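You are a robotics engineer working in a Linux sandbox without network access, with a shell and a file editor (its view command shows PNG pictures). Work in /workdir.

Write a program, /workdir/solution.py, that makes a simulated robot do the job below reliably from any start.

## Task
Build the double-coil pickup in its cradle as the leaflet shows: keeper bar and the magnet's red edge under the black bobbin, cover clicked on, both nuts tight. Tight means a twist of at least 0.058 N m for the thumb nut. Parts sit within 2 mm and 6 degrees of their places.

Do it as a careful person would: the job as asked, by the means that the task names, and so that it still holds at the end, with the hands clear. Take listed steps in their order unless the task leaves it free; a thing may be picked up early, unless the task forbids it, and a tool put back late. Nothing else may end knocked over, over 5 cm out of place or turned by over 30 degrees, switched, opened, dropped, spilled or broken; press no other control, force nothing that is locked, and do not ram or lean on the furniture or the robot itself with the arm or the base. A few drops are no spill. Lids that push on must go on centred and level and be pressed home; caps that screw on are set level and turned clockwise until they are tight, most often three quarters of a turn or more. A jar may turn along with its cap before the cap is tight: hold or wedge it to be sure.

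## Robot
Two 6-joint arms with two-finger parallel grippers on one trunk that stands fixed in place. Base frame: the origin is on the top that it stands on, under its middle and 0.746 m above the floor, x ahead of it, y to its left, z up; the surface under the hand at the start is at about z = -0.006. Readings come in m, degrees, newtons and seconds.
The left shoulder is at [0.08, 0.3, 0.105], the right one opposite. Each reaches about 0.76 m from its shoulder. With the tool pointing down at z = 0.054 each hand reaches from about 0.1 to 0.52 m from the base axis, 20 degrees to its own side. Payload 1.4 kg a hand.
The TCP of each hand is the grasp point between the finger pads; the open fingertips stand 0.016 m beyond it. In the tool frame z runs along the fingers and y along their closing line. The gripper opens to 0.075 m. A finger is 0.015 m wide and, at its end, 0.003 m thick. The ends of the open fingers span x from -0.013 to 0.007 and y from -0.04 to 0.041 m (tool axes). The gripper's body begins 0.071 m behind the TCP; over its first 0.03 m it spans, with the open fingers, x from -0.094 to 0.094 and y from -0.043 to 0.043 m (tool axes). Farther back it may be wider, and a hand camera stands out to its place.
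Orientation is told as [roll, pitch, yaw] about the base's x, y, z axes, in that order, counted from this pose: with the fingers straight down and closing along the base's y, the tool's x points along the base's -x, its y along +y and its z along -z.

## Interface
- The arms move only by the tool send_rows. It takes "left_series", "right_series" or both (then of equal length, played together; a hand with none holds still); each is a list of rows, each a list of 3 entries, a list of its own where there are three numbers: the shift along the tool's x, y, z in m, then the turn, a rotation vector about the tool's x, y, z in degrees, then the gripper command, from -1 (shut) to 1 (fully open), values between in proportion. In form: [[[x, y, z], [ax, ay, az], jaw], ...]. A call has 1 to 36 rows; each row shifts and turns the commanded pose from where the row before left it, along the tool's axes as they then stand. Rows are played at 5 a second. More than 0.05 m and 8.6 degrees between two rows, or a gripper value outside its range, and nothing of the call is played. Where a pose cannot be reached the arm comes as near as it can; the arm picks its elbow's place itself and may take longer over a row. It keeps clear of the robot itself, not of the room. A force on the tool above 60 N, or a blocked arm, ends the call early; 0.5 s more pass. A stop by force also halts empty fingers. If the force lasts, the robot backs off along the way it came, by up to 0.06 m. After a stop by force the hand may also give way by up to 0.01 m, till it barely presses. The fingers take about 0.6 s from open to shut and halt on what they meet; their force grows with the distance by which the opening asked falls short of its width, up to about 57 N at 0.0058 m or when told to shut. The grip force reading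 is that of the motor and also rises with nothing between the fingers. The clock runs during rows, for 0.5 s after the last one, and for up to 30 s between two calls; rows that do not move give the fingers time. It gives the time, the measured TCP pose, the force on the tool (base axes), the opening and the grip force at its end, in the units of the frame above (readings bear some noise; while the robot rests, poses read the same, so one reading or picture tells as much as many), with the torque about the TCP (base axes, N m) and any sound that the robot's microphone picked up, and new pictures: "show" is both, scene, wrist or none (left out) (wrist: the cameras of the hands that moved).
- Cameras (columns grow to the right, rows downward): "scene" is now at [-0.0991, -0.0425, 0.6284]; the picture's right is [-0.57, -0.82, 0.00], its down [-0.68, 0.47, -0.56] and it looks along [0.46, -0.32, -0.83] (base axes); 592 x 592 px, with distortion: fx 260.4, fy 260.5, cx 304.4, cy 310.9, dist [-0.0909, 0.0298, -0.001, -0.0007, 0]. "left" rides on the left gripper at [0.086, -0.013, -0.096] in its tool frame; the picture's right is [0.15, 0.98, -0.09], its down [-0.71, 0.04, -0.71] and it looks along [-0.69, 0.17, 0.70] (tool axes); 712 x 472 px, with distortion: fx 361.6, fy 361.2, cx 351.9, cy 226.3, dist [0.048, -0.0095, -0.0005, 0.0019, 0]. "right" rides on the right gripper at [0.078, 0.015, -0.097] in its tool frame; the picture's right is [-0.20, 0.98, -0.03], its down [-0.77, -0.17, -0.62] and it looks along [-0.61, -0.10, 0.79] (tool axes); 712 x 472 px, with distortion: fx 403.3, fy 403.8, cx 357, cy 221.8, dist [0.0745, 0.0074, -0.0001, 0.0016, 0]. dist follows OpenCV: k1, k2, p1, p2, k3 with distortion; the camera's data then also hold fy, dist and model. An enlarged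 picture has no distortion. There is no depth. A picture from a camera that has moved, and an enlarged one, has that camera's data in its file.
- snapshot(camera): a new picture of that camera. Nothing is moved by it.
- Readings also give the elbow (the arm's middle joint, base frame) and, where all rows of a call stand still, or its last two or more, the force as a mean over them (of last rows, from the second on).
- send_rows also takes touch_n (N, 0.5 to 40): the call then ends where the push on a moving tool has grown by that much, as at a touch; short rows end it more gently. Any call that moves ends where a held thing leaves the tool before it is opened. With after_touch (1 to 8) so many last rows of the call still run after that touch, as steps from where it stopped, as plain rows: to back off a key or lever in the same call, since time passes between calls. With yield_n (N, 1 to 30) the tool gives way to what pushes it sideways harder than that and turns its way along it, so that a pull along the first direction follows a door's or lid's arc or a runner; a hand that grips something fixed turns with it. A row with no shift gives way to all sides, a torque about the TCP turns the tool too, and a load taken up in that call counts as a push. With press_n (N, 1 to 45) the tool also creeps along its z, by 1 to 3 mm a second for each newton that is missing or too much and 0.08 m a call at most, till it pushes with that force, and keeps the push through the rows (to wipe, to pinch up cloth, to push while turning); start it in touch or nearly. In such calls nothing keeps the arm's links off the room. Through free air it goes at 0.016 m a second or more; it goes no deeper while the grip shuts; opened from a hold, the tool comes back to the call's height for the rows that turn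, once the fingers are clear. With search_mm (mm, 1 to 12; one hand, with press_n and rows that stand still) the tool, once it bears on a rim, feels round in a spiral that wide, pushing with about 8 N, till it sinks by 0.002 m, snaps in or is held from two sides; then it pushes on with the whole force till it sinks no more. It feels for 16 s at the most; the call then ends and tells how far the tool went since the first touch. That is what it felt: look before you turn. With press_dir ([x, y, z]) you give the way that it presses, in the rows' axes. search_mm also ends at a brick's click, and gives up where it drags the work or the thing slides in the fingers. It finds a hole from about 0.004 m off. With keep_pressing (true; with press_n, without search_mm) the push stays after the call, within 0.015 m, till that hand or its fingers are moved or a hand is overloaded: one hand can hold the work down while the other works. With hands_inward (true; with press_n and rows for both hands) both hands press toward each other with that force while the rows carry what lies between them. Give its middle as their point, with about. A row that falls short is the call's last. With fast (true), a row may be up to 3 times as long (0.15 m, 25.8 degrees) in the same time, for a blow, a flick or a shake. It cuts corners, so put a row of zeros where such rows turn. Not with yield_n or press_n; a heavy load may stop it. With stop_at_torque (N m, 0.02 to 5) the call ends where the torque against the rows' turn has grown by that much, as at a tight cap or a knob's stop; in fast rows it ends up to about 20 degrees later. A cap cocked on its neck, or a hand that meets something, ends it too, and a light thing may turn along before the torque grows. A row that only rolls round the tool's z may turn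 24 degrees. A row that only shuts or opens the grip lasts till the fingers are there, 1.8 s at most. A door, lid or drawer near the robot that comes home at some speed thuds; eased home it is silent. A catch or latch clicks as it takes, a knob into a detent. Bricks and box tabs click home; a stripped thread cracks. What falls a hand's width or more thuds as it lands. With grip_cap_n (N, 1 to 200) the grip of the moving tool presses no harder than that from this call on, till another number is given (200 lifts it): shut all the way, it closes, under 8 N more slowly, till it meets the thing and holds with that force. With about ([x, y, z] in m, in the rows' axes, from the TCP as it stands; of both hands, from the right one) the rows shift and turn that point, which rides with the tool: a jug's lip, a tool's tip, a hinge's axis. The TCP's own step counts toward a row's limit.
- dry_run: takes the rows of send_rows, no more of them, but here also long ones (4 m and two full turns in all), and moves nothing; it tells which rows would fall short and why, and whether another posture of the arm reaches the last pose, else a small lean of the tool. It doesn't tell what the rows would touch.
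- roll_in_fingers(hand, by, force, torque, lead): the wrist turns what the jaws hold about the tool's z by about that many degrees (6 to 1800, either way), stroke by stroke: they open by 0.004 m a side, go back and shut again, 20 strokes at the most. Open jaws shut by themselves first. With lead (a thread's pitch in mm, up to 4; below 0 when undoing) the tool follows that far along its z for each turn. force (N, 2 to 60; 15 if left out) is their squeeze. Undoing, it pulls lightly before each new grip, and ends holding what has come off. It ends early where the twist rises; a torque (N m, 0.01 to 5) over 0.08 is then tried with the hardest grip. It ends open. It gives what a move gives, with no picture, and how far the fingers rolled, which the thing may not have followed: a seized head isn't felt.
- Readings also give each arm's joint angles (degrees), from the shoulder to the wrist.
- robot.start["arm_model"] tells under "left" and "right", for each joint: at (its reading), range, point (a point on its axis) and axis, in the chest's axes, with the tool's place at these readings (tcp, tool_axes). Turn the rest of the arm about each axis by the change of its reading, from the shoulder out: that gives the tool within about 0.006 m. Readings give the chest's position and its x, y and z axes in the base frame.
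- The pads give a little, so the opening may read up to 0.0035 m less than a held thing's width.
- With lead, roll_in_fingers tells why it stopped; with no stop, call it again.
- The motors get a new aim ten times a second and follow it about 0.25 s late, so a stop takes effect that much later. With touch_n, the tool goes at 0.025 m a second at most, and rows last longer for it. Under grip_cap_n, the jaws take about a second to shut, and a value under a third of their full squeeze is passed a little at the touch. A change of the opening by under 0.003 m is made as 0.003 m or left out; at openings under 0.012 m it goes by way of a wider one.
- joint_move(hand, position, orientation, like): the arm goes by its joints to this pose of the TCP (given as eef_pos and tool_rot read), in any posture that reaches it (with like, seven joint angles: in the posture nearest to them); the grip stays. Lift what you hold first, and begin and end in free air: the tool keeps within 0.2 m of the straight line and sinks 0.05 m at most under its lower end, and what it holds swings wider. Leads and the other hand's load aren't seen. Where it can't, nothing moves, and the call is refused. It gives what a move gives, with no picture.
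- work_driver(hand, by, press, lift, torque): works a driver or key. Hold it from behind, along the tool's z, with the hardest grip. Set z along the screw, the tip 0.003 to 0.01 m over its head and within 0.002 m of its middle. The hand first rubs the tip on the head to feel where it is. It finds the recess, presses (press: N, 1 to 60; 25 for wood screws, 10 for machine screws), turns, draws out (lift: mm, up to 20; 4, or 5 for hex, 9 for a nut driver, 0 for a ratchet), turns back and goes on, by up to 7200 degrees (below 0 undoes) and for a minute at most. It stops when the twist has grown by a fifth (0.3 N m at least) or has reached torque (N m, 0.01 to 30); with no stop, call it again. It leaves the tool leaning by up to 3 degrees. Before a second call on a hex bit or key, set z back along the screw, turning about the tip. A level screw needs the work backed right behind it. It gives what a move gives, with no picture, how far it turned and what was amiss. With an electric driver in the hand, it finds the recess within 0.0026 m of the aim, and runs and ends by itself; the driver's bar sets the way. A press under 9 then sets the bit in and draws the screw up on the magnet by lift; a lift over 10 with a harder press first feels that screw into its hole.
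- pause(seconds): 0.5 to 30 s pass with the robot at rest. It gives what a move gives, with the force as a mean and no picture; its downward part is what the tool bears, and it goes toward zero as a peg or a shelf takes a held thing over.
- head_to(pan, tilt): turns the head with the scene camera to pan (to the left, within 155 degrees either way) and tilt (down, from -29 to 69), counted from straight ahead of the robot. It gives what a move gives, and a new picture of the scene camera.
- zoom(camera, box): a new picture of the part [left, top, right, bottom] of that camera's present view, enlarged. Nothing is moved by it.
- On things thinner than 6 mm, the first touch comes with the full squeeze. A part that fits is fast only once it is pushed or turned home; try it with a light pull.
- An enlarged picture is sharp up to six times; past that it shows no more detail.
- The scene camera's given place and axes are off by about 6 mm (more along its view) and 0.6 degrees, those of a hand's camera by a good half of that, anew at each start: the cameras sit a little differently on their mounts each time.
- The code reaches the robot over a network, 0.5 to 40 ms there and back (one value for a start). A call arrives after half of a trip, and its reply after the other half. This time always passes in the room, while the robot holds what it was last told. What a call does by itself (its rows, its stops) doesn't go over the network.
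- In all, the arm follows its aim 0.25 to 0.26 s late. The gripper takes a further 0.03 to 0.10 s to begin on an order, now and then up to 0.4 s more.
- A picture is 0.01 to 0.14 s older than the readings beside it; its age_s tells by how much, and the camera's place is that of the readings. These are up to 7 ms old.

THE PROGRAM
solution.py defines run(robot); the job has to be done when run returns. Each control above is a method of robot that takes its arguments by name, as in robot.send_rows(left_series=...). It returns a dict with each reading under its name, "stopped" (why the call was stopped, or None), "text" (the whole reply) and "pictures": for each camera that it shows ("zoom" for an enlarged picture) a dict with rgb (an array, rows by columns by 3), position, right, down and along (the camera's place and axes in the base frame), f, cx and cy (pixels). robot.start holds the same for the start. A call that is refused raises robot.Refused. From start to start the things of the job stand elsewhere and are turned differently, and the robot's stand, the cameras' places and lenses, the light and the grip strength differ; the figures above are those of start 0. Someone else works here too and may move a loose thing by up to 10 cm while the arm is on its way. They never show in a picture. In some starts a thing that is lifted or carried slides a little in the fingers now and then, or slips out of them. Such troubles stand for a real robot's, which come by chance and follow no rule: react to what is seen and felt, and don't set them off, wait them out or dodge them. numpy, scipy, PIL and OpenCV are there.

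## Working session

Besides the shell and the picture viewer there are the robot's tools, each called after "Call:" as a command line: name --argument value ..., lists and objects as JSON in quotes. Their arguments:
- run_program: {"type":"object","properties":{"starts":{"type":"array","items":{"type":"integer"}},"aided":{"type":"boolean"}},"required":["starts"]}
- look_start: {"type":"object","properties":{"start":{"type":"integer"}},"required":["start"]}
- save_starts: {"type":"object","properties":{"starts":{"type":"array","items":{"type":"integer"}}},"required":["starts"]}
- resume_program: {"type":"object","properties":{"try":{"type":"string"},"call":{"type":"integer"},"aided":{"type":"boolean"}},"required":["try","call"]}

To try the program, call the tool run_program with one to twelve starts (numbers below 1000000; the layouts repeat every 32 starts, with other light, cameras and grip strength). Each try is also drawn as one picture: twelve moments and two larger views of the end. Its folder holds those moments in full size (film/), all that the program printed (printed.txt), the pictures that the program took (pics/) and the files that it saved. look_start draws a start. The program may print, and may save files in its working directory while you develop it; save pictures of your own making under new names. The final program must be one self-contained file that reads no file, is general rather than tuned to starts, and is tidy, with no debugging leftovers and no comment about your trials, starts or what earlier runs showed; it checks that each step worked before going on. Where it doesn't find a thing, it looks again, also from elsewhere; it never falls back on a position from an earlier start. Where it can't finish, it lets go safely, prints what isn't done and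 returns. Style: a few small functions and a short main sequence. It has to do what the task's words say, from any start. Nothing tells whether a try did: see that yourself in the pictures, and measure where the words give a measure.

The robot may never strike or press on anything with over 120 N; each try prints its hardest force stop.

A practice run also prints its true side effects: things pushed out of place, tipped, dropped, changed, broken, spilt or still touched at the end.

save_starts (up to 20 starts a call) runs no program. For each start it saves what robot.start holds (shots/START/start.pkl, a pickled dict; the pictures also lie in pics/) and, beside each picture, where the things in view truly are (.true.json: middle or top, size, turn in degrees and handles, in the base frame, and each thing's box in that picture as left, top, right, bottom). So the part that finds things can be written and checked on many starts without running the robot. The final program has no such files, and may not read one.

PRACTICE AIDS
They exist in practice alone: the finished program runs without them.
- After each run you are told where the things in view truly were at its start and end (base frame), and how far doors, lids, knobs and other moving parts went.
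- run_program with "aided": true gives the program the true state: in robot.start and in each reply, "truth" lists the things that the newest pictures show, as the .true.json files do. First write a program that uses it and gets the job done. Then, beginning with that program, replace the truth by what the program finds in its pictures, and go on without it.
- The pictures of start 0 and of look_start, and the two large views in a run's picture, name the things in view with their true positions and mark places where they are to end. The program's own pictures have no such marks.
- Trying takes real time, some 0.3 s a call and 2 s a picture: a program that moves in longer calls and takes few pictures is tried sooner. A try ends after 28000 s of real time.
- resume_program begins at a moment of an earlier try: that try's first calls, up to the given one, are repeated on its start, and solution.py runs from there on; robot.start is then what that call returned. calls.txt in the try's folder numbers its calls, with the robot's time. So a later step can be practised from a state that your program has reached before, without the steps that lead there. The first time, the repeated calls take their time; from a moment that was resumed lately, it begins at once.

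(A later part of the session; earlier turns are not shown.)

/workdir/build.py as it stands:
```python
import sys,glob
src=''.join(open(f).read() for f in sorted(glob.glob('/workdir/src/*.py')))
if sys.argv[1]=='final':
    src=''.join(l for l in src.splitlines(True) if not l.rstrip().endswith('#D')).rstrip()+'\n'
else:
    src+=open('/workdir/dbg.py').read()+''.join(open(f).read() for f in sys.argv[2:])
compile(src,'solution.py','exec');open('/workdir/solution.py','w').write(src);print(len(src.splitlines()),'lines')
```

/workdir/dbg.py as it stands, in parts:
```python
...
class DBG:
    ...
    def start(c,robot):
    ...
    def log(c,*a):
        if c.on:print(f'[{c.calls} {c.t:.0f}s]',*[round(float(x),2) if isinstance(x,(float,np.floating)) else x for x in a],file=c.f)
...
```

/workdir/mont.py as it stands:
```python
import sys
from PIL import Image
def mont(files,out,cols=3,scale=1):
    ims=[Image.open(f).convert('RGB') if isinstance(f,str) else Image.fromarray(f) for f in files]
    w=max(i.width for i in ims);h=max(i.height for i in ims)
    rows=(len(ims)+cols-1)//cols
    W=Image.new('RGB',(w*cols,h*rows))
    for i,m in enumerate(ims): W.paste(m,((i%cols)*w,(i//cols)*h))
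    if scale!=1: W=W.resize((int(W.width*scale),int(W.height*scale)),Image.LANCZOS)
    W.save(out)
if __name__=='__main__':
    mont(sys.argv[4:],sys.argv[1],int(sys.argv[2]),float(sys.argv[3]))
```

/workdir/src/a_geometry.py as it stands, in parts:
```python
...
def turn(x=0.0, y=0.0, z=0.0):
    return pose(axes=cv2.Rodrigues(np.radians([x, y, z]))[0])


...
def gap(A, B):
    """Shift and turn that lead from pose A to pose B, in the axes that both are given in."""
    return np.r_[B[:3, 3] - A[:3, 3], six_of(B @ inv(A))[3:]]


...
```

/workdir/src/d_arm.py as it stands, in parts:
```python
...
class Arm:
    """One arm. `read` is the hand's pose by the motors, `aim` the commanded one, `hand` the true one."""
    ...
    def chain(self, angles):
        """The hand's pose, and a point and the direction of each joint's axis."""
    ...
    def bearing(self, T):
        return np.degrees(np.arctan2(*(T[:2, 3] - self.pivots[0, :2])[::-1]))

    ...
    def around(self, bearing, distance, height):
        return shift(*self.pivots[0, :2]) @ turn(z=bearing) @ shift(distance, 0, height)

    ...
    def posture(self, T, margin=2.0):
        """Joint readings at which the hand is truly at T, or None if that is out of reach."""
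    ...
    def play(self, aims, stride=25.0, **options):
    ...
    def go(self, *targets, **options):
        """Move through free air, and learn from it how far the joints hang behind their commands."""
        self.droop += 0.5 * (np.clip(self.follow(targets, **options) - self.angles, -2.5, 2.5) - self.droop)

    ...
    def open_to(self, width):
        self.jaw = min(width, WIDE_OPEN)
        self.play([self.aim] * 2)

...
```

```bash
cd /workdir && ./L 23 'TEXT|FOUND|PLAN|hover|SUNK|INSPECT|TROUBLE|SLID|pressed|ground|laid|board' 150 | head -70
```

```text
[4 10s] TEXT snapshot taken
[42 63s] board 0.78 [1.06 -0.88 2.29 0.33 0.56 -0.01]
[42 63s] FOUND keeper bar 0 [0.88] [-130. -56. -3. 0. 0. 14.] [93. -18. 38.]
[42 63s] FOUND maple spacer 1 [1.12] [-128. -2. -3. 0. 0. -4.] [71. -3. 11.]
[42 63s] FOUND magnet 2 [1.14] [-129. 54. -3. 0. 0. -178.] [52. 57. 46.]
[42 63s] FOUND black bobbin 1 [0.9] [-242. -94. -10. 0. -0. 143.] [33. 1. 7.]
[42 63s] FOUND cream bobbin 0 [0.86] [-235. 56. -10. -1. 2. 147.] [95. -18. 28.]
[42 63s] FOUND cover 0 [0.85] [46. 51. 0. -0. 0. 158.] [69. -3. 7.]
[42 63s] FOUND left sleeve 0 [1.1] [241. -66. -3. -0. 0. -0.] [41. 50. 32.]
[42 63s] FOUND right sleeve 1 [1.1] [241. -22. -3. -0. -0. -1.] [39. 48. 31.]
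[42 63s] FOUND mounting ring 0 [1.07] [145. -39. -3. -0. 0. 12.] [25. -1. 5.]
[42 63s] FOUND left nut 2 [0.99] [240. 22. -3. -0. -0. -0.] [46. 5. 40.]
[42 63s] FOUND right nut 3 [0.95] [240. 66. -3. 0. -0. 0.] [46. 6. 40.]
[42 63s] PLAN keeper bar 1 right [0. 0. -1. 0. 0. 180.] spare 10 lean 0.04 None
[45 86s] hover keeper bar 0.87 [0.3 -0.4 -0. 0. -0. -0.2] tilt 0.04
[94 139s] SUNK keeper bar True pecks 3
[99 144s] INSPECT keeper bar 0.82 286 [-0.1 0.06 0.47 -0.57 -0.01 -0.18] [56. -4. 11.]
[99 144s] PLAN maple spacer 1 right [0. 0. -1. 0. 0. 180.] spare 10 lean 0.04 None
[102 148s] hover maple spacer 0.82 [-0.1 -0.4 0.8 -0. 0. -0.1] tilt 0.04
[152 203s] SUNK maple spacer True pecks 3
[157 207s] INSPECT maple spacer 0.96 284 [0.71 -0. 1.09 2.18 0.07 0.09] [84. 6. 45.]
[157 207s] PLAN magnet 0 right [0. 0. -0. 0. 0. 0.] spare 10 lean 0.02 None
[160 211s] hover magnet 0.87 [-0.1 -0.5 0.5 -0.1 -0.1 0.2] tilt 0.2
[301 367s] SUNK magnet True pecks 12
[307 380s] INSPECT magnet 0.96 350 [1.25 0.5 0.19 -1.04 0.17 -0.31] [50. 61. 49.]
[307 380s] PLAN black bobbin 0 right [0. 0. 3. 0. 0. 0.] spare 10 lean 0.03 None
[310 385s] hover black bobbin 0.93 [0.7 -0.4 -0.2 0. 0. -0.2] tilt 0.06
[339 420s] SUNK black bobbin True pecks 2
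[344 423s] INSPECT black bobbin 0.93 419 [0.19 -0.23 0.25 0.19 0.19 0.34] [16. 1. 1.]
[344 423s] PLAN cream bobbin 0 right [0. 0. 7. 0. 0. 0.] spare 10 lean 1.24 None
[347 428s] hover cream bobbin 0.89 [-59.9 -1.6 -1.7 2.6 2.2 5.3] tilt 4.39
[347 428s] PLAN cream bobbin 0 right [0. 0. 7. 0. 0. 0.] spare 10 lean 4.39 None
[350 436s] hover cream bobbin 0.91 [-0.3 0.1 1.5 -2.6 -3.7 0.2] tilt 0.13
[382 473s] SUNK cream bobbin True pecks 2
[387 477s] INSPECT cream bobbin 0.87 418 [0.81 -0.56 1.1 0.61 -0.41 0.13] [80. -3. 33.]
[387 477s] PLAN cover 0 right [0. 0. 6. 0. 0. 0.] spare 10 lean 0.07 None
[390 482s] hover cover 0.86 [6. -7. -9.4 -0.3 0. -0.2] tilt 0.26
[390 482s] PLAN cover 0 right [0. 0. 9. 0. 0. 0.] spare 10 lean 0.26 None
[393 486s] hover cover 0.86 [-0. -0. -0.4 0.1 0. -0.] tilt 0.22
[432 530s] SUNK cover False pecks 2
[437 534s] INSPECT cover 0.85 431 [0.13 -0.15 2.84 -0.07 -0.44 -0.01] [13. 0. 4.]
[450 552s] TEXT send_rows heard: snap
[456 560s] pressed 42.5 1
[459 563s] INSPECT cover 0.77 429 [0.76 -0.15 1.38 0.36 -0.77 0.15] [11. -0. 5.]
[482 593s] pressed 50.8 1
[485 597s] INSPECT cover 0.78 430 [0.16 -0.07 1.09 -0.14 -0.21 0.25] [9. 0. 2.]
[485 597s] PLAN left sleeve 40 right [0. 0. 7. 0. 0. 30.] spare 10 lean 0.02 None
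[488 604s] hover left sleeve 0.92 [-2.3 0.9 1.2 0.1 -0.1 0.1] tilt 0.14
[500 618s] ground -0.65 3.7
[532 654s] SUNK left sleeve True pecks 2
[537 658s] INSPECT left sleeve 0.86 157 [-0.19 -0.69 1.22 0.12 0.19 -0.02] [44. 58. 38.]
[537 658s] TROUBLE the left sleeve does not go down
[539 660s] PLAN left sleeve 1 right [0. 0. 7. 0. 0. 180.] spare 10 lean 0.22 None
[542 667s] hover left sleeve 0.5 [-7.8 -7.6 -2. 27.1 -3.9 -3.4] tilt 27.56
[545 681s] TEXT snapshot taken
[553 681s] FOUND left sleeve 22 [0.83] [-42. 0. -0. -0. 0. 99.] [37. 47. 30.]
[553 681s] PLAN left sleeve 30 right [0. -0. 7. -14. 14. 89.] spare 10 lean 18.01 [-182. 41. -9. 16. 9. 59.]
[557 710s] hover left sleeve 0.84 [-2.2 -1.1 3.4 -0. 0. -0.4] tilt 0.08
[563 718s] ground -1.68 4.0
[582 741s] TROUBLE the fingers missed the left sleeve
[584 744s] PLAN left sleeve 32 right [0. 1. 9. -28. 28. 87.] spare 10 lean 36.05 [-183. 40. -9. 14. 14. 89.]
[587 759s] hover left sleeve 0.96 [-0.1 -0.3 3.7 -0.3 0.2 -0.1] tilt 0.42
[595 770s] ground 3.0 3.6
[597 771s] TROUBLE the left sleeve has moved
[599 774s] PLAN left sleeve 32 right [0. 2. 10. -28. 28. 87.] spare 10 lean 36.33 [-183. 40. -9. 14. 14. 89.]
[602 789s] hover left sleeve 0.93 [-2.2 -14.4 3.9 0. -0. 0.6] tilt 0.41
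[605 800s] TEXT snapshot taken
[613 800s] FOUND left sleeve 1 [1.11] [260. -19. -10. -0. -0. -0.] [38. 48. 32.]
[613 800s] PLAN left sleeve 0 right [0. 0. 7. 0. 0. 0.] spare 10 lean 0.01 None
[616 807s] hover left sleeve 0.95 [-3.6 6.5 7.8 0.1 -0.1 0.8] tilt 0.14
```

View /workdir/runs/023_start23/film.png

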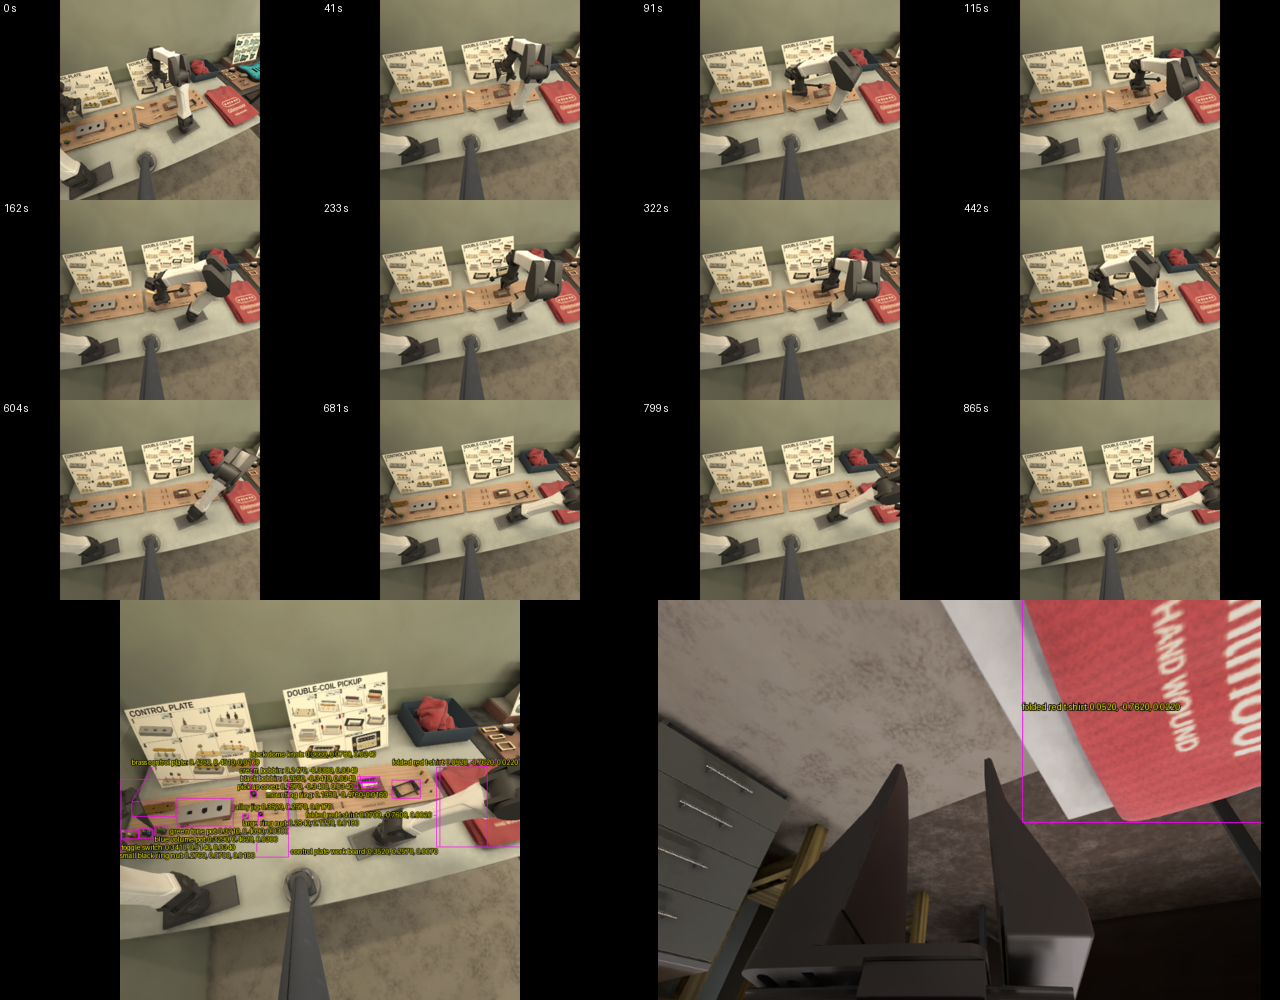

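```bash
cd /workdir && ./L 23 'watch|gripped|SUNK' 150 | sed -n '1,36p' | sed 's/ held \[[^]]*\]//'; echo; ./L 8 'watch|gripped|SUNK|INSP|hover' 150 | tail -12| sed 's/ held \[[^]]*\]//'
```

```text
[52 95s] gripped 4.6 5.51 [0.36 -0.27 -0.38 -0.03 0.08 0.08] 0.6
[55 98s] watch 0.83 0.79 0.84 469 trim [0.1 0.1 -0.1] off [1.3 0.5 26.1 0. -0. -0.] F -0.3
[58 101s] watch 0.81 0.31 0.82 443 trim [-0.1 -0.6 -0.1] off [0.8 -0.1 20.4 0.1 0.1 -0.2] F -0.1
[75 119s] watch 0.87 0.33 0.63 449 trim [-0. 0.1 0.1] off [-1. 1.2 18.4 0.5 -0. 0.3] F 3.9
[90 135s] watch 0.92 0.23 0.8 431 trim [0.4 -0.2 -0.2] off [-0. -0.4 15. -0.2 -0.1 0.2] F -0.3
[94 139s] SUNK keeper bar True pecks 3
[95 139s] watch 0.79 0.77 0.8 449 trim [0.3 0.2 -0.1] off [-0.3 0. 10.4 0.2 0. 0.2] F 1.0
[113 162s] gripped 4.6 5.51 [0.27 0.12 0.07 -0.02 0.02 -0.09] -1.4
[116 166s] watch 0.93 0.93 0.81 588 trim [-0.2 -0.1 0.] off [0.1 -0.4 24.6 -0.2 -0.2 0.1] F -0.5
[123 172s] watch 0.96 0.96 0.84 577 trim [0.1 0.4 0.] off [-0.5 0.1 19.4 -0.1 0.1 0.2] F -1.8
[129 178s] watch 0.98 0.98 0.6 565 trim [0.3 0.4 0.] off [-0.3 1. 18.3 0.4 0.1 -0.3] F 3.8
[149 200s] watch 0.96 0.96 0.79 561 trim [0.5 0.6 -0.2] off [-0. -0.4 14.5 -0.1 0.1 -0.] F -0.8
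[152 203s] SUNK maple spacer True pecks 3
[153 203s] watch 0.86 0.87 0.8 565 trim [0. 0.4 -0.3] off [0.5 0.1 10.1 -0. 0.1 -0.1] F -0.6
[167 221s] gripped 11.1 12.08 [-0.51 -0.09 -0.7 0.27 0.17 0.05] -1.5
[170 225s] gripped 11.1 12.08 [-0.46 -0.4 -0.5 0.17 0.17 0.15] -1.0
[174 236s] watch 0.76 0.78 0.69 630 trim [0.8 0. 0.2] off [0.3 1.3 20.2 -0.2 0. 0.4] F -0.4
[180 242s] watch 0.83 0.45 0.69 627 trim [1.1 0.9 0.1] off [-1.3 0. 14.8 0.3 0.2 0.5] F -1.2
[188 250s] watch 0.84 0.62 0.71 630 trim [0.9 1.1 0.2] off [-0.1 -0.4 13.5 -0.1 0.1 0.] F 4.0
[195 257s] watch 0.84 0.83 0.72 630 trim [0.8 0.9 0.3] off [-0.1 -0.4 13.4 0.1 0.2 0.] F 5.2
[202 264s] watch 0.82 0.69 0.69 609 trim [0.9 0.9 0.4] off [0.4 0.8 13.5 0.2 0. -0.3] F 2.9
[218 281s] watch 0.55 0.56 0.71 596 trim [0.9 1. 0.3] off [-1.6 0.5 13.6 0.3 -0.3 -0.] F 3.8
[229 292s] watch 0.79 0.62 0.67 651 trim [0.6 0.6 0.4] off [2. -0.5 13.6 0. 0.3 -0.3] F 3.0
[238 302s] watch 0.61 0.57 0.65 604 trim [0.8 0.7 0.5] off [-1.5 0.8 13.5 -0.1 -0.3 0.2] F 4.9
[251 315s] watch 0.83 0.83 0.7 636 trim [0.8 0.3 0.5] off [0.8 -0.5 13.3 -0.1 0.2 0.3] F 5.6
[259 323s] watch 0.61 0.67 0.7 637 trim [0.5 0.5 0.3] off [-0.6 -0.1 13.5 -0.4 -0.3 -0.1] F 4.1
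[260 323s] watch 0.65 0.62 0.69 636 trim [0.5 0.5 0.3] off [-0.7 -0.1 13.5 -0.4 -0.2 -0.1] F 4.1
[281 346s] watch 0.79 0.78 0.72 637 trim [0.7 1.2 0.3] off [1.2 -1.1 13.5 -0.1 0.6 0.4] F 4.4
[301 367s] watch 0.63 0.6 0.7 610 trim [-0. 0.5 -0.2] off [-0.2 0.3 12.9 0.1 -0.3 -0.6] F 2.9
[301 367s] SUNK magnet True pecks 12
[302 367s] watch 0.6 0.61 0.69 611 trim [0. 0.5 -0.2] off [-0.2 0.3 13. 0.1 -0.3 -0.6] F 2.9
[317 394s] gripped 16.9 17.83 [0.21 -0.53 -0.24 -0.33 -0.14 -0.27] 0.4
[320 399s] watch 0.9 0.9 0.57 851 trim [-0. 0.6 -0.2] off [-0.5 -0. 26.1 0.1 0. -0.1] F 0.0
[323 402s] watch 0.9 0.89 0.57 796 trim [-0. -0. -0.2] off [-0.6 -0.1 19.6 0.2 0. -0.2] F -0.5
[337 417s] watch 0.89 0.88 0.57 762 trim [0.4 0.4 -0.1] off [-0.1 -0.2 14.7 0.1 0.2 -0.] F -1.1
[339 420s] SUNK black bobbin True pecks 2

[110 171s] hover magnet 0.93 [0.6 1. 0.3 -0.1 -0.1 0.2] tilt 0.16
[118 182s] gripped 11.2 12.04 [-0.12 0.5 -2.05 0.04 -0.02 0.11] -0.1
[121 186s] gripped 11.2 12.04 [-0.5 0.53 -1.43 0.04 -0.02 0.11] -2.0
[124 190s] gripped 11.1 12.04 [-0.15 0.48 0.65 0.04 -0.02 0.11] -0.6
[127 194s] gripped 11.1 12.04 [-0.96 0.6 0.09 0.13 0.08 0.01] 0.4
[131 206s] watch 0.8 0.79 0.76 594 trim [1.4 1.1 -0.2] off [-1.9 1.9 20.8 0. -0.3 0.1] F -0.5
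[135 210s] watch 0.57 0.57 0.78 595 trim [1.5 1. -0.3] off [-0.9 0.5 12.8 0. -0.2 0.1] F -1.4
[146 221s] watch 0.71 0.76 0.76 632 trim [0.9 0.4 0.3] off [1.1 -0.1 12. 0.2 0.4 -0.1] F 3.2
[162 238s] watch 0.69 0.57 0.67 589 trim [1. 0.4 -0.1] off [-0.4 1.2 12.3 0.6 0.6 0.2] F 3.5
 held = self.watch(part)
 File "solution.py", line 1342, in watch
 DBG.log('watch', own.share, slid.share, 'held', six_of(inv(self.held) @ held).round(1), fit.share, fit.count, 'trim', arm.trim[:3].round(1), 'off', s
```

```bash
cd /workdir && cat > M <<'E'
#!/bin/bash
R=$(ls -d /workdir/runs/*_start$1 | tail -1); awk -v a=$2 -v b=$3 '$1>=a && $1<=b' $R/moves.txt | sed 's/  */ /g; s/\[ /[/g; s/ \]/]/g; s/ r hand//; s/-0\. /0 /g; s/\. / /g; s/,//g'
E
chmod +x M; ./M 23 53 94
```

```text
53 [269 -328.4 65.8 -0.1 0.6 80.2] lag [0.6 1.1 1.1 -0.2 0.2 -0.3] F [1.6 1.5 0.2] w 4.6 27.0
54 [267.9 -330 45.5 -0.1 0 80.7] lag [0.1 -0.3 1.1 0 0 -0.] F [-0.1 -0.6 0.9] w 4.6 27.2
56 [267.9 -329.6 40.9 -0.2 -0.1 80.6] lag [0.2 -0.9 1.6 -0.1 -0.2 -0.1] F [0.8 -0.6 0.4] w 4.6 26.9
57 [267.8 -328.7 39.8 -0.2 -0.1 80.6] lag [0.1 -0.7 2 -0.1 -0.2 -0.1] F [0.1 -0.8 1.1] w 4.6 27.6
59 [268.7 -328.3 38.2 -0.1 -0.1 80.5] lag [1.1 -0.1 1 0 -0.3 -0.2] F [-0.1 -0.1 1.6] w 4.6 27.2
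60 [268.7 -328.3 38.2 -0.1 -0.1 80.5] lag [1.7 0.1 0.3 0.1 -0.4 -0.3] F [0.5 -0.6 1.0] w 4.6 27.5
61 [267 -328.4 37.8 0 0.2 80.7] lag [0.6 0.2 -1 0 -0.2 -0.2] F [-0.6 -0.1 0.6] w 4.6 27.1
62 [266.5 -328.5 38.1 0.1 0.4 80.7] lag [-0.4 0.2 -1.8 0 0.1 -0.2] F [0.0 -0.1 -1.1] w 4.6 27.4
63 [266.8 -329.2 39.1 0.1 0.4 80.7] lag [-1 -0.5 -1.6 0.1 0.3 -0.2] F [-0.7 0.1 -1.9] w 4.6 27.6
64 [267 -328.6 39.3 0.1 0.3 80.7] lag [-1.5 -0.2 -1.5 0 0.3 -0.2] F [0.7 -0.6 -0.9] w 4.6 26.9
65 [267 -328.6 39.3 0.1 0.3 80.7] lag [-2 -0.2 -1.4 0 0.5 -0.2] F [0.8 -0.1 -1.3] w 4.6 27.2
66 [267 -328.6 39.3 0.1 0.3 80.7] lag [-2.5 -0.1 -1.2 0 0.6 -0.2] F [0.6 0.0 -1.8] w 4.6 27.3
67 [267.3 -328.5 39.2 0 0.2 80.7] lag [-2.8 0 -1.2 0 0.6 -0.2] F [-1.2 0.7 -0.8] w 4.6 27.3
68 [267.7 -328.8 39.5 0 0.3 80.8] lag [-2.8 -0.3 -0.9 0 0.7 -0.1] F [-0.4 1.3 -1.1] w 4.6 27.3
69 [269.5 -328.7 39.1 -0.3 -0.2 80.9] lag [-1 -0.3 0 0.1 0.2 0.] F [1.9 0.2 0.4] w 4.6 26.9
70 [269 -328.1 37.9 -0.3 -0.2 81.] lag [-0.4 0.3 0 0.1 0.1 0.2] F [1.5 -0.5 0.6] w 4.6 27.4
71 [268.9 -328.6 37.8 -0.3 -0.2 80.8] lag [0.4 0.2 1.1 0.1 -0.1 0.1] F [0.5 0.2 1.0] w 4.6 27.2
72 [268.7 -328.9 37.8 -0.4 -0.3 80.8] lag [1 -0.2 2.3 0.1 -0.4 0.2] F [1.8 -0.7 1.5] w 4.6 27.1
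73 [269 -328.7 37.7 -0.4 -0.3 80.9] lag [1.9 -0.2 3.4 0.1 -0.6 0.3] F [-1.0 0.1 2.0] w 4.6 27.9
74 [269 -328.5 37.6 -0.5 -0.3 80.9] lag [2.8 0 4.5 0.1 -0.9 0.4] F [0.7 -0.3 5.1] w 4.6 26.6
76 [268.9 -328.2 37.8 -0.5 -0.3 80.7] lag [3.5 0.2 3.5 0.1 -1.1 0.3] F [0.6 0.3 3.1] w 4.6 26.7
77 [268.6 -328.4 37.9 -0.4 -0.3 80.7] lag [3.9 0.2 2.5 0 -1.3 0.4] F [-0.1 1.4 2.6] w 4.6 27.3
78 [266.3 -328.9 36.5 0.1 0.5 80.5] lag [2.2 -0.2 0.1 -0.2 -0.6 0.2] F [-1.4 0.9 0.4] w 4.6 26.5
79 [265.9 -328.9 36.9 0.3 0.6 80.6] lag [0.8 -0.4 -1.6 -0.2 -0.2 0.2] F [-0.1 0.4 -1.5] w 4.6 27.0
80 [266 -328.7 37.9 0.2 0.6 80.7] lag [-0.4 -0.5 -2.4 -0.3 0 0.3] F [0.7 -0.1 -0.9] w 4.6 26.3
81 [266.9 -328 39.5 0.3 0.2 80.5] lag [-0.7 0.1 -1.7 -0.1 0.1 0.1] F [1.0 0.6 -1.0] w 4.6 26.9
82 [266.9 -328.5 39.5 0.3 0.2 80.4] lag [-1.4 0 -1.4 -0.1 0.3 -0.] F [1.5 0.3 -0.1] w 4.6 27.0
83 [267.3 -327.9 39.6 0.2 0.2 80.6] lag [-1.6 0.7 -1 -0.1 0.4 0.1] F [0.9 0.3 0.2] w 4.6 27.2
84 [268 -327.9 39.3 0.2 0 80.6] lag [-1.2 1.1 -0.9 0 0.4 0.] F [0.9 1.4 0.0] w 4.6 26.9
85 [267.8 -328.3 39 0 -0.1 80.6] lag [-1.2 1.2 -1 0.1 0.3 0.] F [0.8 0.3 0.0] w 4.6 27.0
86 [267.9 -329.7 38 0 -0.2 80.5] lag [-1.1 -0.1 -0.8 0.1 0.1 -0.1] F [1.2 -0.1 0.7] w 4.6 27.2
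87 [267.9 -328.9 37 -0.1 -0.2 80.6] lag [-1 0 -0.6 0.2 0.1 -0.1] F [1.1 -0.4 0.2] w 4.6 27.4
88 [267.5 -329 35.8 -0.1 -0.2 80.6] lag [-1.3 -0.3 -0.6 0.3 0 -0.1] F [0.7 -0.2 -0.3] w 4.6 26.7
89 [266.9 -328.1 34.7 0 0.2 80.7] lag [-2.1 0.3 -0.6 0.1 0.2 -0.] F [0.0 -0.3 0.9] w 4.6 27.6
91 [268.2 -328.6 32.8 -0.2 0 80.8] lag [-1.5 0.2 -0.1 0.1 0 0.1] F [1.7 -0.4 0.9] w 4.6 26.7
92 [268.2 -328.2 31.8 -0.2 -0.1 80.8] lag [-1.2 0.6 0.9 0 -0.1 0.1] F [0.4 -0.9 0.3] w 4.6 26.9
93 [268.3 -328.2 31 -0.2 -0.1 80.8] lag [-0.7 0.9 1.7 0 -0.2 0.2] F [0.5 -0.7 1.2] w 4.6 27.7
94 [267.9 -328.8 29.5 -0.2 -0.2 80.7] lag [-0.7 0.6 1 0 -0.3 0.2] F [0.5 -0.1 2.2] w 4.6 26.7
```

```bash
cd /workdir && cat > e_fric.py <<'E'
def run(robot):
    robot=DBG.start(robot);a=Arm(robot,'right');rng=np.random.default_rng(1);out={}
    T=a.around(20,270,95)@turn(z=70);a.go(a.around(a.bearing(a.hand),230,130),T);a.open_to(40);q0=a.posture(T);C=a.chain(q0)[0]
    def P(dq):return a.chain(q0+dq)[0]
    band=np.array([.25,.25,.25,.6,.6,.6])
    for trial in range(9):
        for mode in 'abcdefgh':
            a.play([P(rng.choice([-1,1],6)*band*3)]*2)
            s=(-1.)**np.arange(12)
            if mode=='a':a.play([C]*3)
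            if mode=='b':a.play([C]*14)
            if mode=='c':a.play([C]+[P(band*.1*k) for k in s]+[C])
            if mode=='d':a.play([C]+[P(band*.6*k) for k in s]+[C])
            if mode=='e':a.play([P(band*k*m) for k,m in zip(s,np.linspace(2.5,.3,12))]+[C]*2)
            if mode=='f':a.play([C]*2);a.open_to(70-a.jaw)
            if mode=='g':a.play([P(-band*m) for m in (3,3,2,1.3,.8,.4,.2,0,0)])
            if mode=='h':a.play([P(-band*m) for m in (3,3,0,0)])
            out.setdefault(mode,[]).append(np.r_[gap(C,a.read)[:3],a.angles-q0])
    for m,v in out.items():DBG.log(m,'mean',np.mean(v,0),'sd',np.std(v,0))
E
python3 build.py dev e_fric.py
```

```text
1568 lines
```

Call:
run_program --starts '[23,8]' --aided true

```text
start 23: the program ran to its end; ended at 251 s after 155 calls; force stops 0; side effects: none; picture: runs/024_start23/film.png
truly, at the start (base frame, m): maple spacer middle [0.225, -0.188, 0.015], turned -85.0 degrees; steel keeper bar middle [0.278, -0.199, 0.015], turned 77.0 degrees; bar magnet middle [0.333, -0.207, 0.015], turned 83.0 degrees; black bobbin middle [0.205, -0.071, 0.013], turned -137.0 degrees; cream bobbin middle [0.352, -0.102, 0.013], turned 48.0 degrees; mounting ring middle [0.198, -0.462, 0.016], turned -87.0 degrees; pickup cover middle [0.31, -0.385, 0.015], turned 59.0 degrees; alloy jig middle [0.352, 0.257, 0.017], turned -99.0 degrees; control plate work board middle [0.352, 0.257, 0.007], turned -99.0 degrees; double-coil pickup leaflet middle [0.532, -0.335, 0.125], turned -90.0 degrees; green tone pot middle [0.321, 0.409, 0.03], turned -99.0 degrees; pickup base plate middle [0.26, -0.325, 0.031], turned -99.0 degrees; humbucker work board middle [0.26, -0.325, 0.008], turned -99.0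 degrees; brass control plate middle [0.435, 0.451, 0.016], turned -99.0 degrees; blue volume pot middle [0.329, 0.462, 0.03], turned -99.0 degrees; control plate leaflet middle [0.603, 0.218, 0.125], turned -99.0 degrees
truly, at the end (base frame, m): maple spacer middle [0.225, -0.188, 0.015], turned -85.0 degrees; steel keeper bar middle [0.278, -0.199, 0.015], turned 77.0 degrees; bar magnet middle [0.333, -0.207, 0.015], turned 83.0 degrees; black bobbin middle [0.205, -0.071, 0.013], turned -137.0 degrees; cream bobbin middle [0.352, -0.102, 0.013], turned 48.0 degrees; pickup cover middle [0.31, -0.385, 0.015], turned 59.0 degrees; alloy jig middle [0.352, 0.257, 0.017], turned -99.0 degrees; control plate work board middle [0.352, 0.257, 0.007], turned -99.0 degrees; pickup base plate middle [0.26, -0.325, 0.031], turned -99.0 degrees; green tone pot middle [0.321, 0.409, 0.03], turned -99.0 degrees; humbucker work board middle [0.26, -0.325, 0.008], turned -99.0 degrees; brass control plate middle [0.435, 0.451, 0.016], turned -99.0 degrees; blue volume pot middle [0.329, 0.462, 0.03], turned -99.0 degrees; control plate leaflet middle [0.603, 0.218, 0.125], turned -99.0 degrees; large ring nut middle [0.284, 0.122, 0.018], turned -99.0 degrees; black dome knob middle [0.366, 0.078, 0.024], turned -99.0 degrees

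start 8: the program ran to its end; ended at 252 s after 155 calls; force stops 0; side effects: none; picture: runs/024_start8/film.png
truly, at the start (base frame, m): maple spacer middle [0.303, -0.022, 0.022], turned 120.0 degrees; steel keeper bar middle [0.248, -0.014, 0.022], turned -91.0 degrees; bar magnet middle [0.356, -0.018, 0.022], turned 96.0 degrees; black bobbin middle [0.283, 0.082, 0.019], turned 64.0 degrees; cream bobbin middle [0.217, 0.121, 0.019], turned 89.0 degrees; mounting ring middle [0.276, -0.289, 0.023], turned -113.0 degrees; pickup cover middle [0.179, -0.142, 0.015], turned -5.0 degrees; thumb nut middle [0.336, -0.387, 0.025], turned 31.0 degrees; thumb nut middle [0.38, -0.387, 0.025], turned 3.0 degrees; black dome knob middle [0.342, 0.284, 0.027], turned -89.0 degrees; cream dome knob middle [0.343, 0.231, 0.027], turned -89.0 degrees; large ring nut middle [0.262, 0.311, 0.022], turned -89.0 degrees; small silver ring nut middle [0.263, 0.214, 0.022], turned -89.0 degrees; pickup base plate middle [0.311, -0.148, 0.038], turned -89.0 degrees; alloy jig middle [0.302, 0.442, 0.021], turned -89.0 degrees; control plate work board middle [0.302, 0.442, 0.012], turned -89.0 degrees
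truly, at the end (base frame, m): maple spacer middle [0.303, -0.022, 0.022], turned 120.0 degrees; steel keeper bar middle [0.248, -0.014, 0.022], turned -91.0 degrees; bar magnet middle [0.356, -0.018, 0.022], turned 96.0 degrees; black bobbin middle [0.283, 0.082, 0.019], turned 64.0 degrees; cream bobbin middle [0.217, 0.121, 0.019], turned 89.0 degrees; mounting ring middle [0.276, -0.289, 0.023], turned -113.0 degrees; pickup cover middle [0.179, -0.142, 0.015], turned -5.0 degrees; pickup base plate middle [0.311, -0.148, 0.038], turned -89.0 degrees; black dome knob middle [0.342, 0.284, 0.027], turned -89.0 degrees; humbucker work board middle [0.311, -0.148, 0.015], turned -89.0 degrees; cream dome knob middle [0.343, 0.231, 0.027], turned -89.0 degrees; large ring nut middle [0.262, 0.311, 0.022], turned -89.0 degrees; small silver ring nut middle [0.263, 0.214, 0.022], turned -89.0 degrees; alloy jig middle [0.302, 0.442, 0.021], turned -89.0 degrees; control plate work board middle [0.302, 0.442, 0.012], turned -89.0 degrees; control plate leaflet middle [0.556, 0.446, 0.128], turned -89.0 degrees
```

```bash
cd /workdir && ./L 23 mean; ./L 8 mean
```

```text
[155 251s] a mean [-1. 0.04 -0.48 0.18 0.11 0.05 0.15 0.05 0.19] sd [0.86 1.4 1.47 0.27 0.18 0.32 0.26 0.23 0.2]
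[155 251s] b mean [-0.27 0.33 -0.55 0.14 -0.02 0.13 -0.05 0.02 -0.1] sd [1.75 0.82 1.89 0.2 0.27 0.38 0.25 0.23 0.22]
[155 251s] c mean [-0.45 0.68 -0.77 0.16 0.04 0.13 -0.11 -0.08 0.1] sd [1.08 1.13 0.67 0.21 0.09 0.2 0.18 0.24 0.2]
[155 251s] d mean [-0.99 0.57 -0.61 0.22 -0.04 0.2 -0.05 -0.03 0.12] sd [0.4 0.76 0.44 0.18 0.11 0.13 0.17 0.08 0.14]
[155 251s] e mean [-0.85 0.57 -0.53 0.19 -0.05 0.21 -0.09 -0.05 0.09] sd [0.59 0.45 0.56 0.14 0.12 0.09 0.14 0.07 0.09]
[155 251s] f mean [-0.49 -0.05 -0.38 0.15 -0.02 0.11 0.04 0.04 0.] sd [1.2 0.99 1.49 0.25 0.4 0.37 0.3 0.14 0.3]
[155 251s] g mean [1.27 1.47 0.39 0.08 -0.19 0.03 -0.39 -0.16 -0.12] sd [0.58 0.43 0.69 0.12 0.15 0.1 0.08 0.1 0.13]
[155 251s] h mean [1.85 1.25 0.86 -0.01 -0.18 -0.07 -0.37 -0.16 -0.21] sd [0.84 0.5 0.85 0.16 0.16 0.16 0.16 0.08 0.18]
[155 252s] a mean [-0.85 -0.3 -0.04 0.06 0.02 0. 0.22 0.01 -0.06] sd [1.34 0.85 1.05 0.16 0.29 0.21 0.15 0.24 0.2]
[155 252s] b mean [-0.92 0.22 -0.27 0.2 0.04 0. 0.15 0.05 -0.1] sd [1.82 1.26 1.72 0.13 0.27 0.33 0.39 0.31 0.25]
[155 252s] c mean [-0.31 0.61 -0.16 0.05 0.13 -0.14 0.16 -0.17 0.03] sd [0.97 0.69 0.58 0.12 0.2 0.13 0.12 0.2 0.17]
[155 252s] d mean [-0.51 0.08 -0.25 0.04 -0. 0. 0.08 -0.1 -0.07] sd [0.61 0.59 0.53 0.12 0.12 0.14 0.13 0.07 0.11]
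[155 252s] e mean [-0.59 0.21 -0.29 0.12 0.02 0. 0.08 -0.04 -0.05] sd [0.69 0.53 0.57 0.11 0.11 0.14 0.11 0.11 0.11]
[155 252s] f mean [-0.6 -0.37 -0.36 0.08 0.01 0.04 0.13 0.08 -0.] sd [1. 0.67 1.71 0.19 0.35 0.31 0.24 0.15 0.25]
[155 252s] g mean [0.72 1.13 0.86 -0.08 -0.21 -0.11 -0.12 -0.44 -0.4] sd [0.77 0.4 0.27 0.13 0.1 0.08 0.16 0.13 0.13]
[155 252s] h mean [1.5 1. 1.67 -0.05 -0.21 -0.26 -0.05 -0.22 -0.33] sd [0.65 0.75 0.43 0.17 0.15 0.17 0.08 0.09 0.17]
```

```bash
cd /workdir && cat > e_fric.py <<'E'
def run(robot):
    robot=DBG.start(robot);a=Arm(robot,'right');rng=np.random.default_rng(1);out={}
    T=a.around(20,270,95)@turn(z=70);a.go(a.around(a.bearing(a.hand),230,130),T);a.open_to(40);q0=a.posture(T);C=a.chain(q0)[0]
    def P(dq):return a.chain(q0+dq)[0]
    modes=[(.4,-.3,.2,0),(.5,-.4,.3,-.2,.1,0),(.3,-.3,.3,-.3,.15,0),(.8,-.6,.4,-.2,0),(.2,-.2,.2,-.2,0),(.6,-.3,0)]
    for trial in range(14):
        for mode in modes:
            s=rng.choice([-1,1],6);a.play([P(s*.7)]*2);a.play([P(m*np.array([1,1,-1,1,1,1])) for m in mode])
            out.setdefault(mode,[]).append(np.r_[gap(C,a.read)[:3],a.angles-q0,s])
    for m,v in out.items():
        v=np.array(v);d=v[:,3:9]-v[:,3:9].mean(0);k=(d*v[:,9:]).mean();DBG.log(m,'mean',np.mean(v,0)[:3],'sd',np.std(v,0)[:3],'memory %.3f rest %.3f'%(k,np.std(d-k*v[:,9:])))
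    for mode in [(.4,-.3,.2,0),(.15,-.15,0),(.05,0)]:
        v=[]
        for k in range(25):a.play([P(m*np.array([1,1,-1,1,1,1])) for m in mode]);v.append(np.r_[gap(C,a.read)[:3],a.angles-q0])
        v=np.array(v);d=v-v.mean(0);DBG.log(mode,'mean',v.mean(0)[:3],'sd',d.std(0),'corr',(d[1:,3:]*d[:-1,3:]).mean()/d[:,3:].var())
E
python3 build.py dev e_fric.py
```

```text
1564 lines
```

Call:
run_program --starts '[23]' --aided true

```text
start 23: the program ran to its end; ended at 288 s after 245 calls; force stops 0; side effects: none; picture: runs/025_start23/film.png
truly, at the start (base frame, m): maple spacer middle [0.225, -0.188, 0.015], turned -85.0 degrees; steel keeper bar middle [0.278, -0.199, 0.015], turned 77.0 degrees; bar magnet middle [0.333, -0.207, 0.015], turned 83.0 degrees; black bobbin middle [0.205, -0.071, 0.013], turned -137.0 degrees; cream bobbin middle [0.352, -0.102, 0.013], turned 48.0 degrees; mounting ring middle [0.198, -0.462, 0.016], turned -87.0 degrees; pickup cover middle [0.31, -0.385, 0.015], turned 59.0 degrees; alloy jig middle [0.352, 0.257, 0.017], turned -99.0 degrees; control plate work board middle [0.352, 0.257, 0.007], turned -99.0 degrees; double-coil pickup leaflet middle [0.532, -0.335, 0.125], turned -90.0 degrees; green tone pot middle [0.321, 0.409, 0.03], turned -99.0 degrees; pickup base plate middle [0.26, -0.325, 0.031], turned -99.0 degrees; humbucker work board middle [0.26, -0.325, 0.008], turned -99.0 degrees; brass control plate middle [0.435, 0.451, 0.016], turned -99.0 degrees; blue volume pot middle [0.329, 0.462, 0.03], turned -99.0 degrees; control plate leaflet middle [0.603, 0.218, 0.125], turned -99.0 degrees
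truly, at the end (base frame, m): maple spacer middle [0.225, -0.188, 0.015], turned -85.0 degrees; steel keeper bar middle [0.278, -0.199, 0.015], turned 77.0 degrees; bar magnet middle [0.333, -0.207, 0.015], turned 83.0 degrees; black bobbin middle [0.205, -0.071, 0.013], turned -137.0 degrees; cream bobbin middle [0.352, -0.102, 0.013], turned 48.0 degrees; pickup cover middle [0.31, -0.385, 0.015], turned 59.0 degrees; alloy jig middle [0.352, 0.257, 0.017], turned -99.0 degrees; control plate work board middle [0.352, 0.257, 0.007], turned -99.0 degrees; pickup base plate middle [0.26, -0.325, 0.031], turned -99.0 degrees; green tone pot middle [0.321, 0.409, 0.03], turned -99.0 degrees; humbucker work board middle [0.26, -0.325, 0.008], turned -99.0 degrees; brass control plate middle [0.435, 0.451, 0.016], turned -99.0 degrees; blue volume pot middle [0.329, 0.462, 0.03], turned -99.0 degrees; control plate leaflet middle [0.603, 0.218, 0.125], turned -99.0 degrees; large ring nut middle [0.284, 0.122, 0.018], turned -99.0 degrees; black dome knob middle [0.366, 0.078, 0.024], turned -99.0 degrees
```

```bash
cd /workdir && ./L 23 mean
```

```text
[170 205s] (0.4, -0.3, 0.2, 0) mean [0.29 0.21 -2.92] sd [0.9 0.83 1.94] memory 0.089 rest 0.275
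[170 205s] (0.5, -0.4, 0.3, -0.2, 0.1, 0) mean [0.48 0.27 -3.03] sd [0.88 0.41 2.19] memory 0.054 rest 0.298
[170 205s] (0.3, -0.3, 0.3, -0.3, 0.15, 0) mean [0.52 0.17 -2.96] sd [0.66 0.61 1.81] memory 0.069 rest 0.268
[170 205s] (0.8, -0.6, 0.4, -0.2, 0) mean [0.32 0.16 -3.47] sd [0.67 0.45 1.79] memory 0.031 rest 0.237
[170 205s] (0.2, -0.2, 0.2, -0.2, 0) mean [0.35 0.22 -3.34] sd [0.9 0.94 1.93] memory 0.162 rest 0.295
[170 205s] (0.6, -0.3, 0) mean [0.47 0.02 -3.73] sd [0.59 0.87 1.71] memory 0.047 rest 0.272
[195 238s] (0.4, -0.3, 0.2, 0) mean [0.48 0.54 -5.76] sd [0.38 0.33 0.3 0.08 0.08 0.12 0.1 0.07 0.06] corr 0.54
[220 266s] (0.15, -0.15, 0) mean [0.83 0.4 -5.52] sd [0.19 0.38 0.25 0.09 0.03 0.03 0.04 0.1 0.08] corr 0.62
[245 288s] (0.05, 0) mean [0.74 0.25 -5.63] sd [0.2 0.21 0.16 0.06 0. 0.04 0.02 0. 0.03] corr 0.32
```

```bash
cd /workdir && R=runs/023_start23; grep watch $R/log.txt | sed -n '11,24p' | sed 's/  */ /g' | cut -d' ' -f4-13 | tr '\n' ';'; rm -f tmp/a.png; python3 mont.py tmp/a.png 2 1 $R/dbg/0218_work.jpg $R/dbg/0307_inspect.jpg $R/dbg/0459_inspect.jpg $R/dbg/0537_inspect.jpg
```

```text
0.76 0.78 held [ 0.5 -0.1 0.2 -0. 0. 0.;0.83 0.45 held [ 0.5 -0.1 0.1 -0. 0.1 0.;0.84 0.62 held [ 0.5 -0.1 0.2 -0. 0. 0.;0.84 0.83 held [ 0.5 -0.1 0.1 -0. 0.1 0.;0.82 0.69 held [ 0.6 -0.1 0. 0. 0. 0.;0.55 0.56 held [-0.8 -0.1 0. -0. -0.2 0. ];0.79 0.62 held [ 0.5 -0.1 0.1 -0. 0.1 -0.;0.61 0.57 held [-0.8 -0.1 0. -0. -0.2 0. ];0.83 0.83 held [ 0.5 -0.1 0.1 -0. 0.1 0.;0.61 0.67 held [-0.7 -0.1 0. -0. -0.2 0. ];0.65 0.62 held [-0.8 -0.1 -0. -0. -0.2 0. ];0.79 0.78 held [ 0.6 -0.1 0.1 -0. 0.1 -0.;0.63 0.6 held [-0.8 -0.1 0. -0. -0.2 0. ];0.6 0.61 held [-0.8 -0.1 0. -0. -0.2 0. ];
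```

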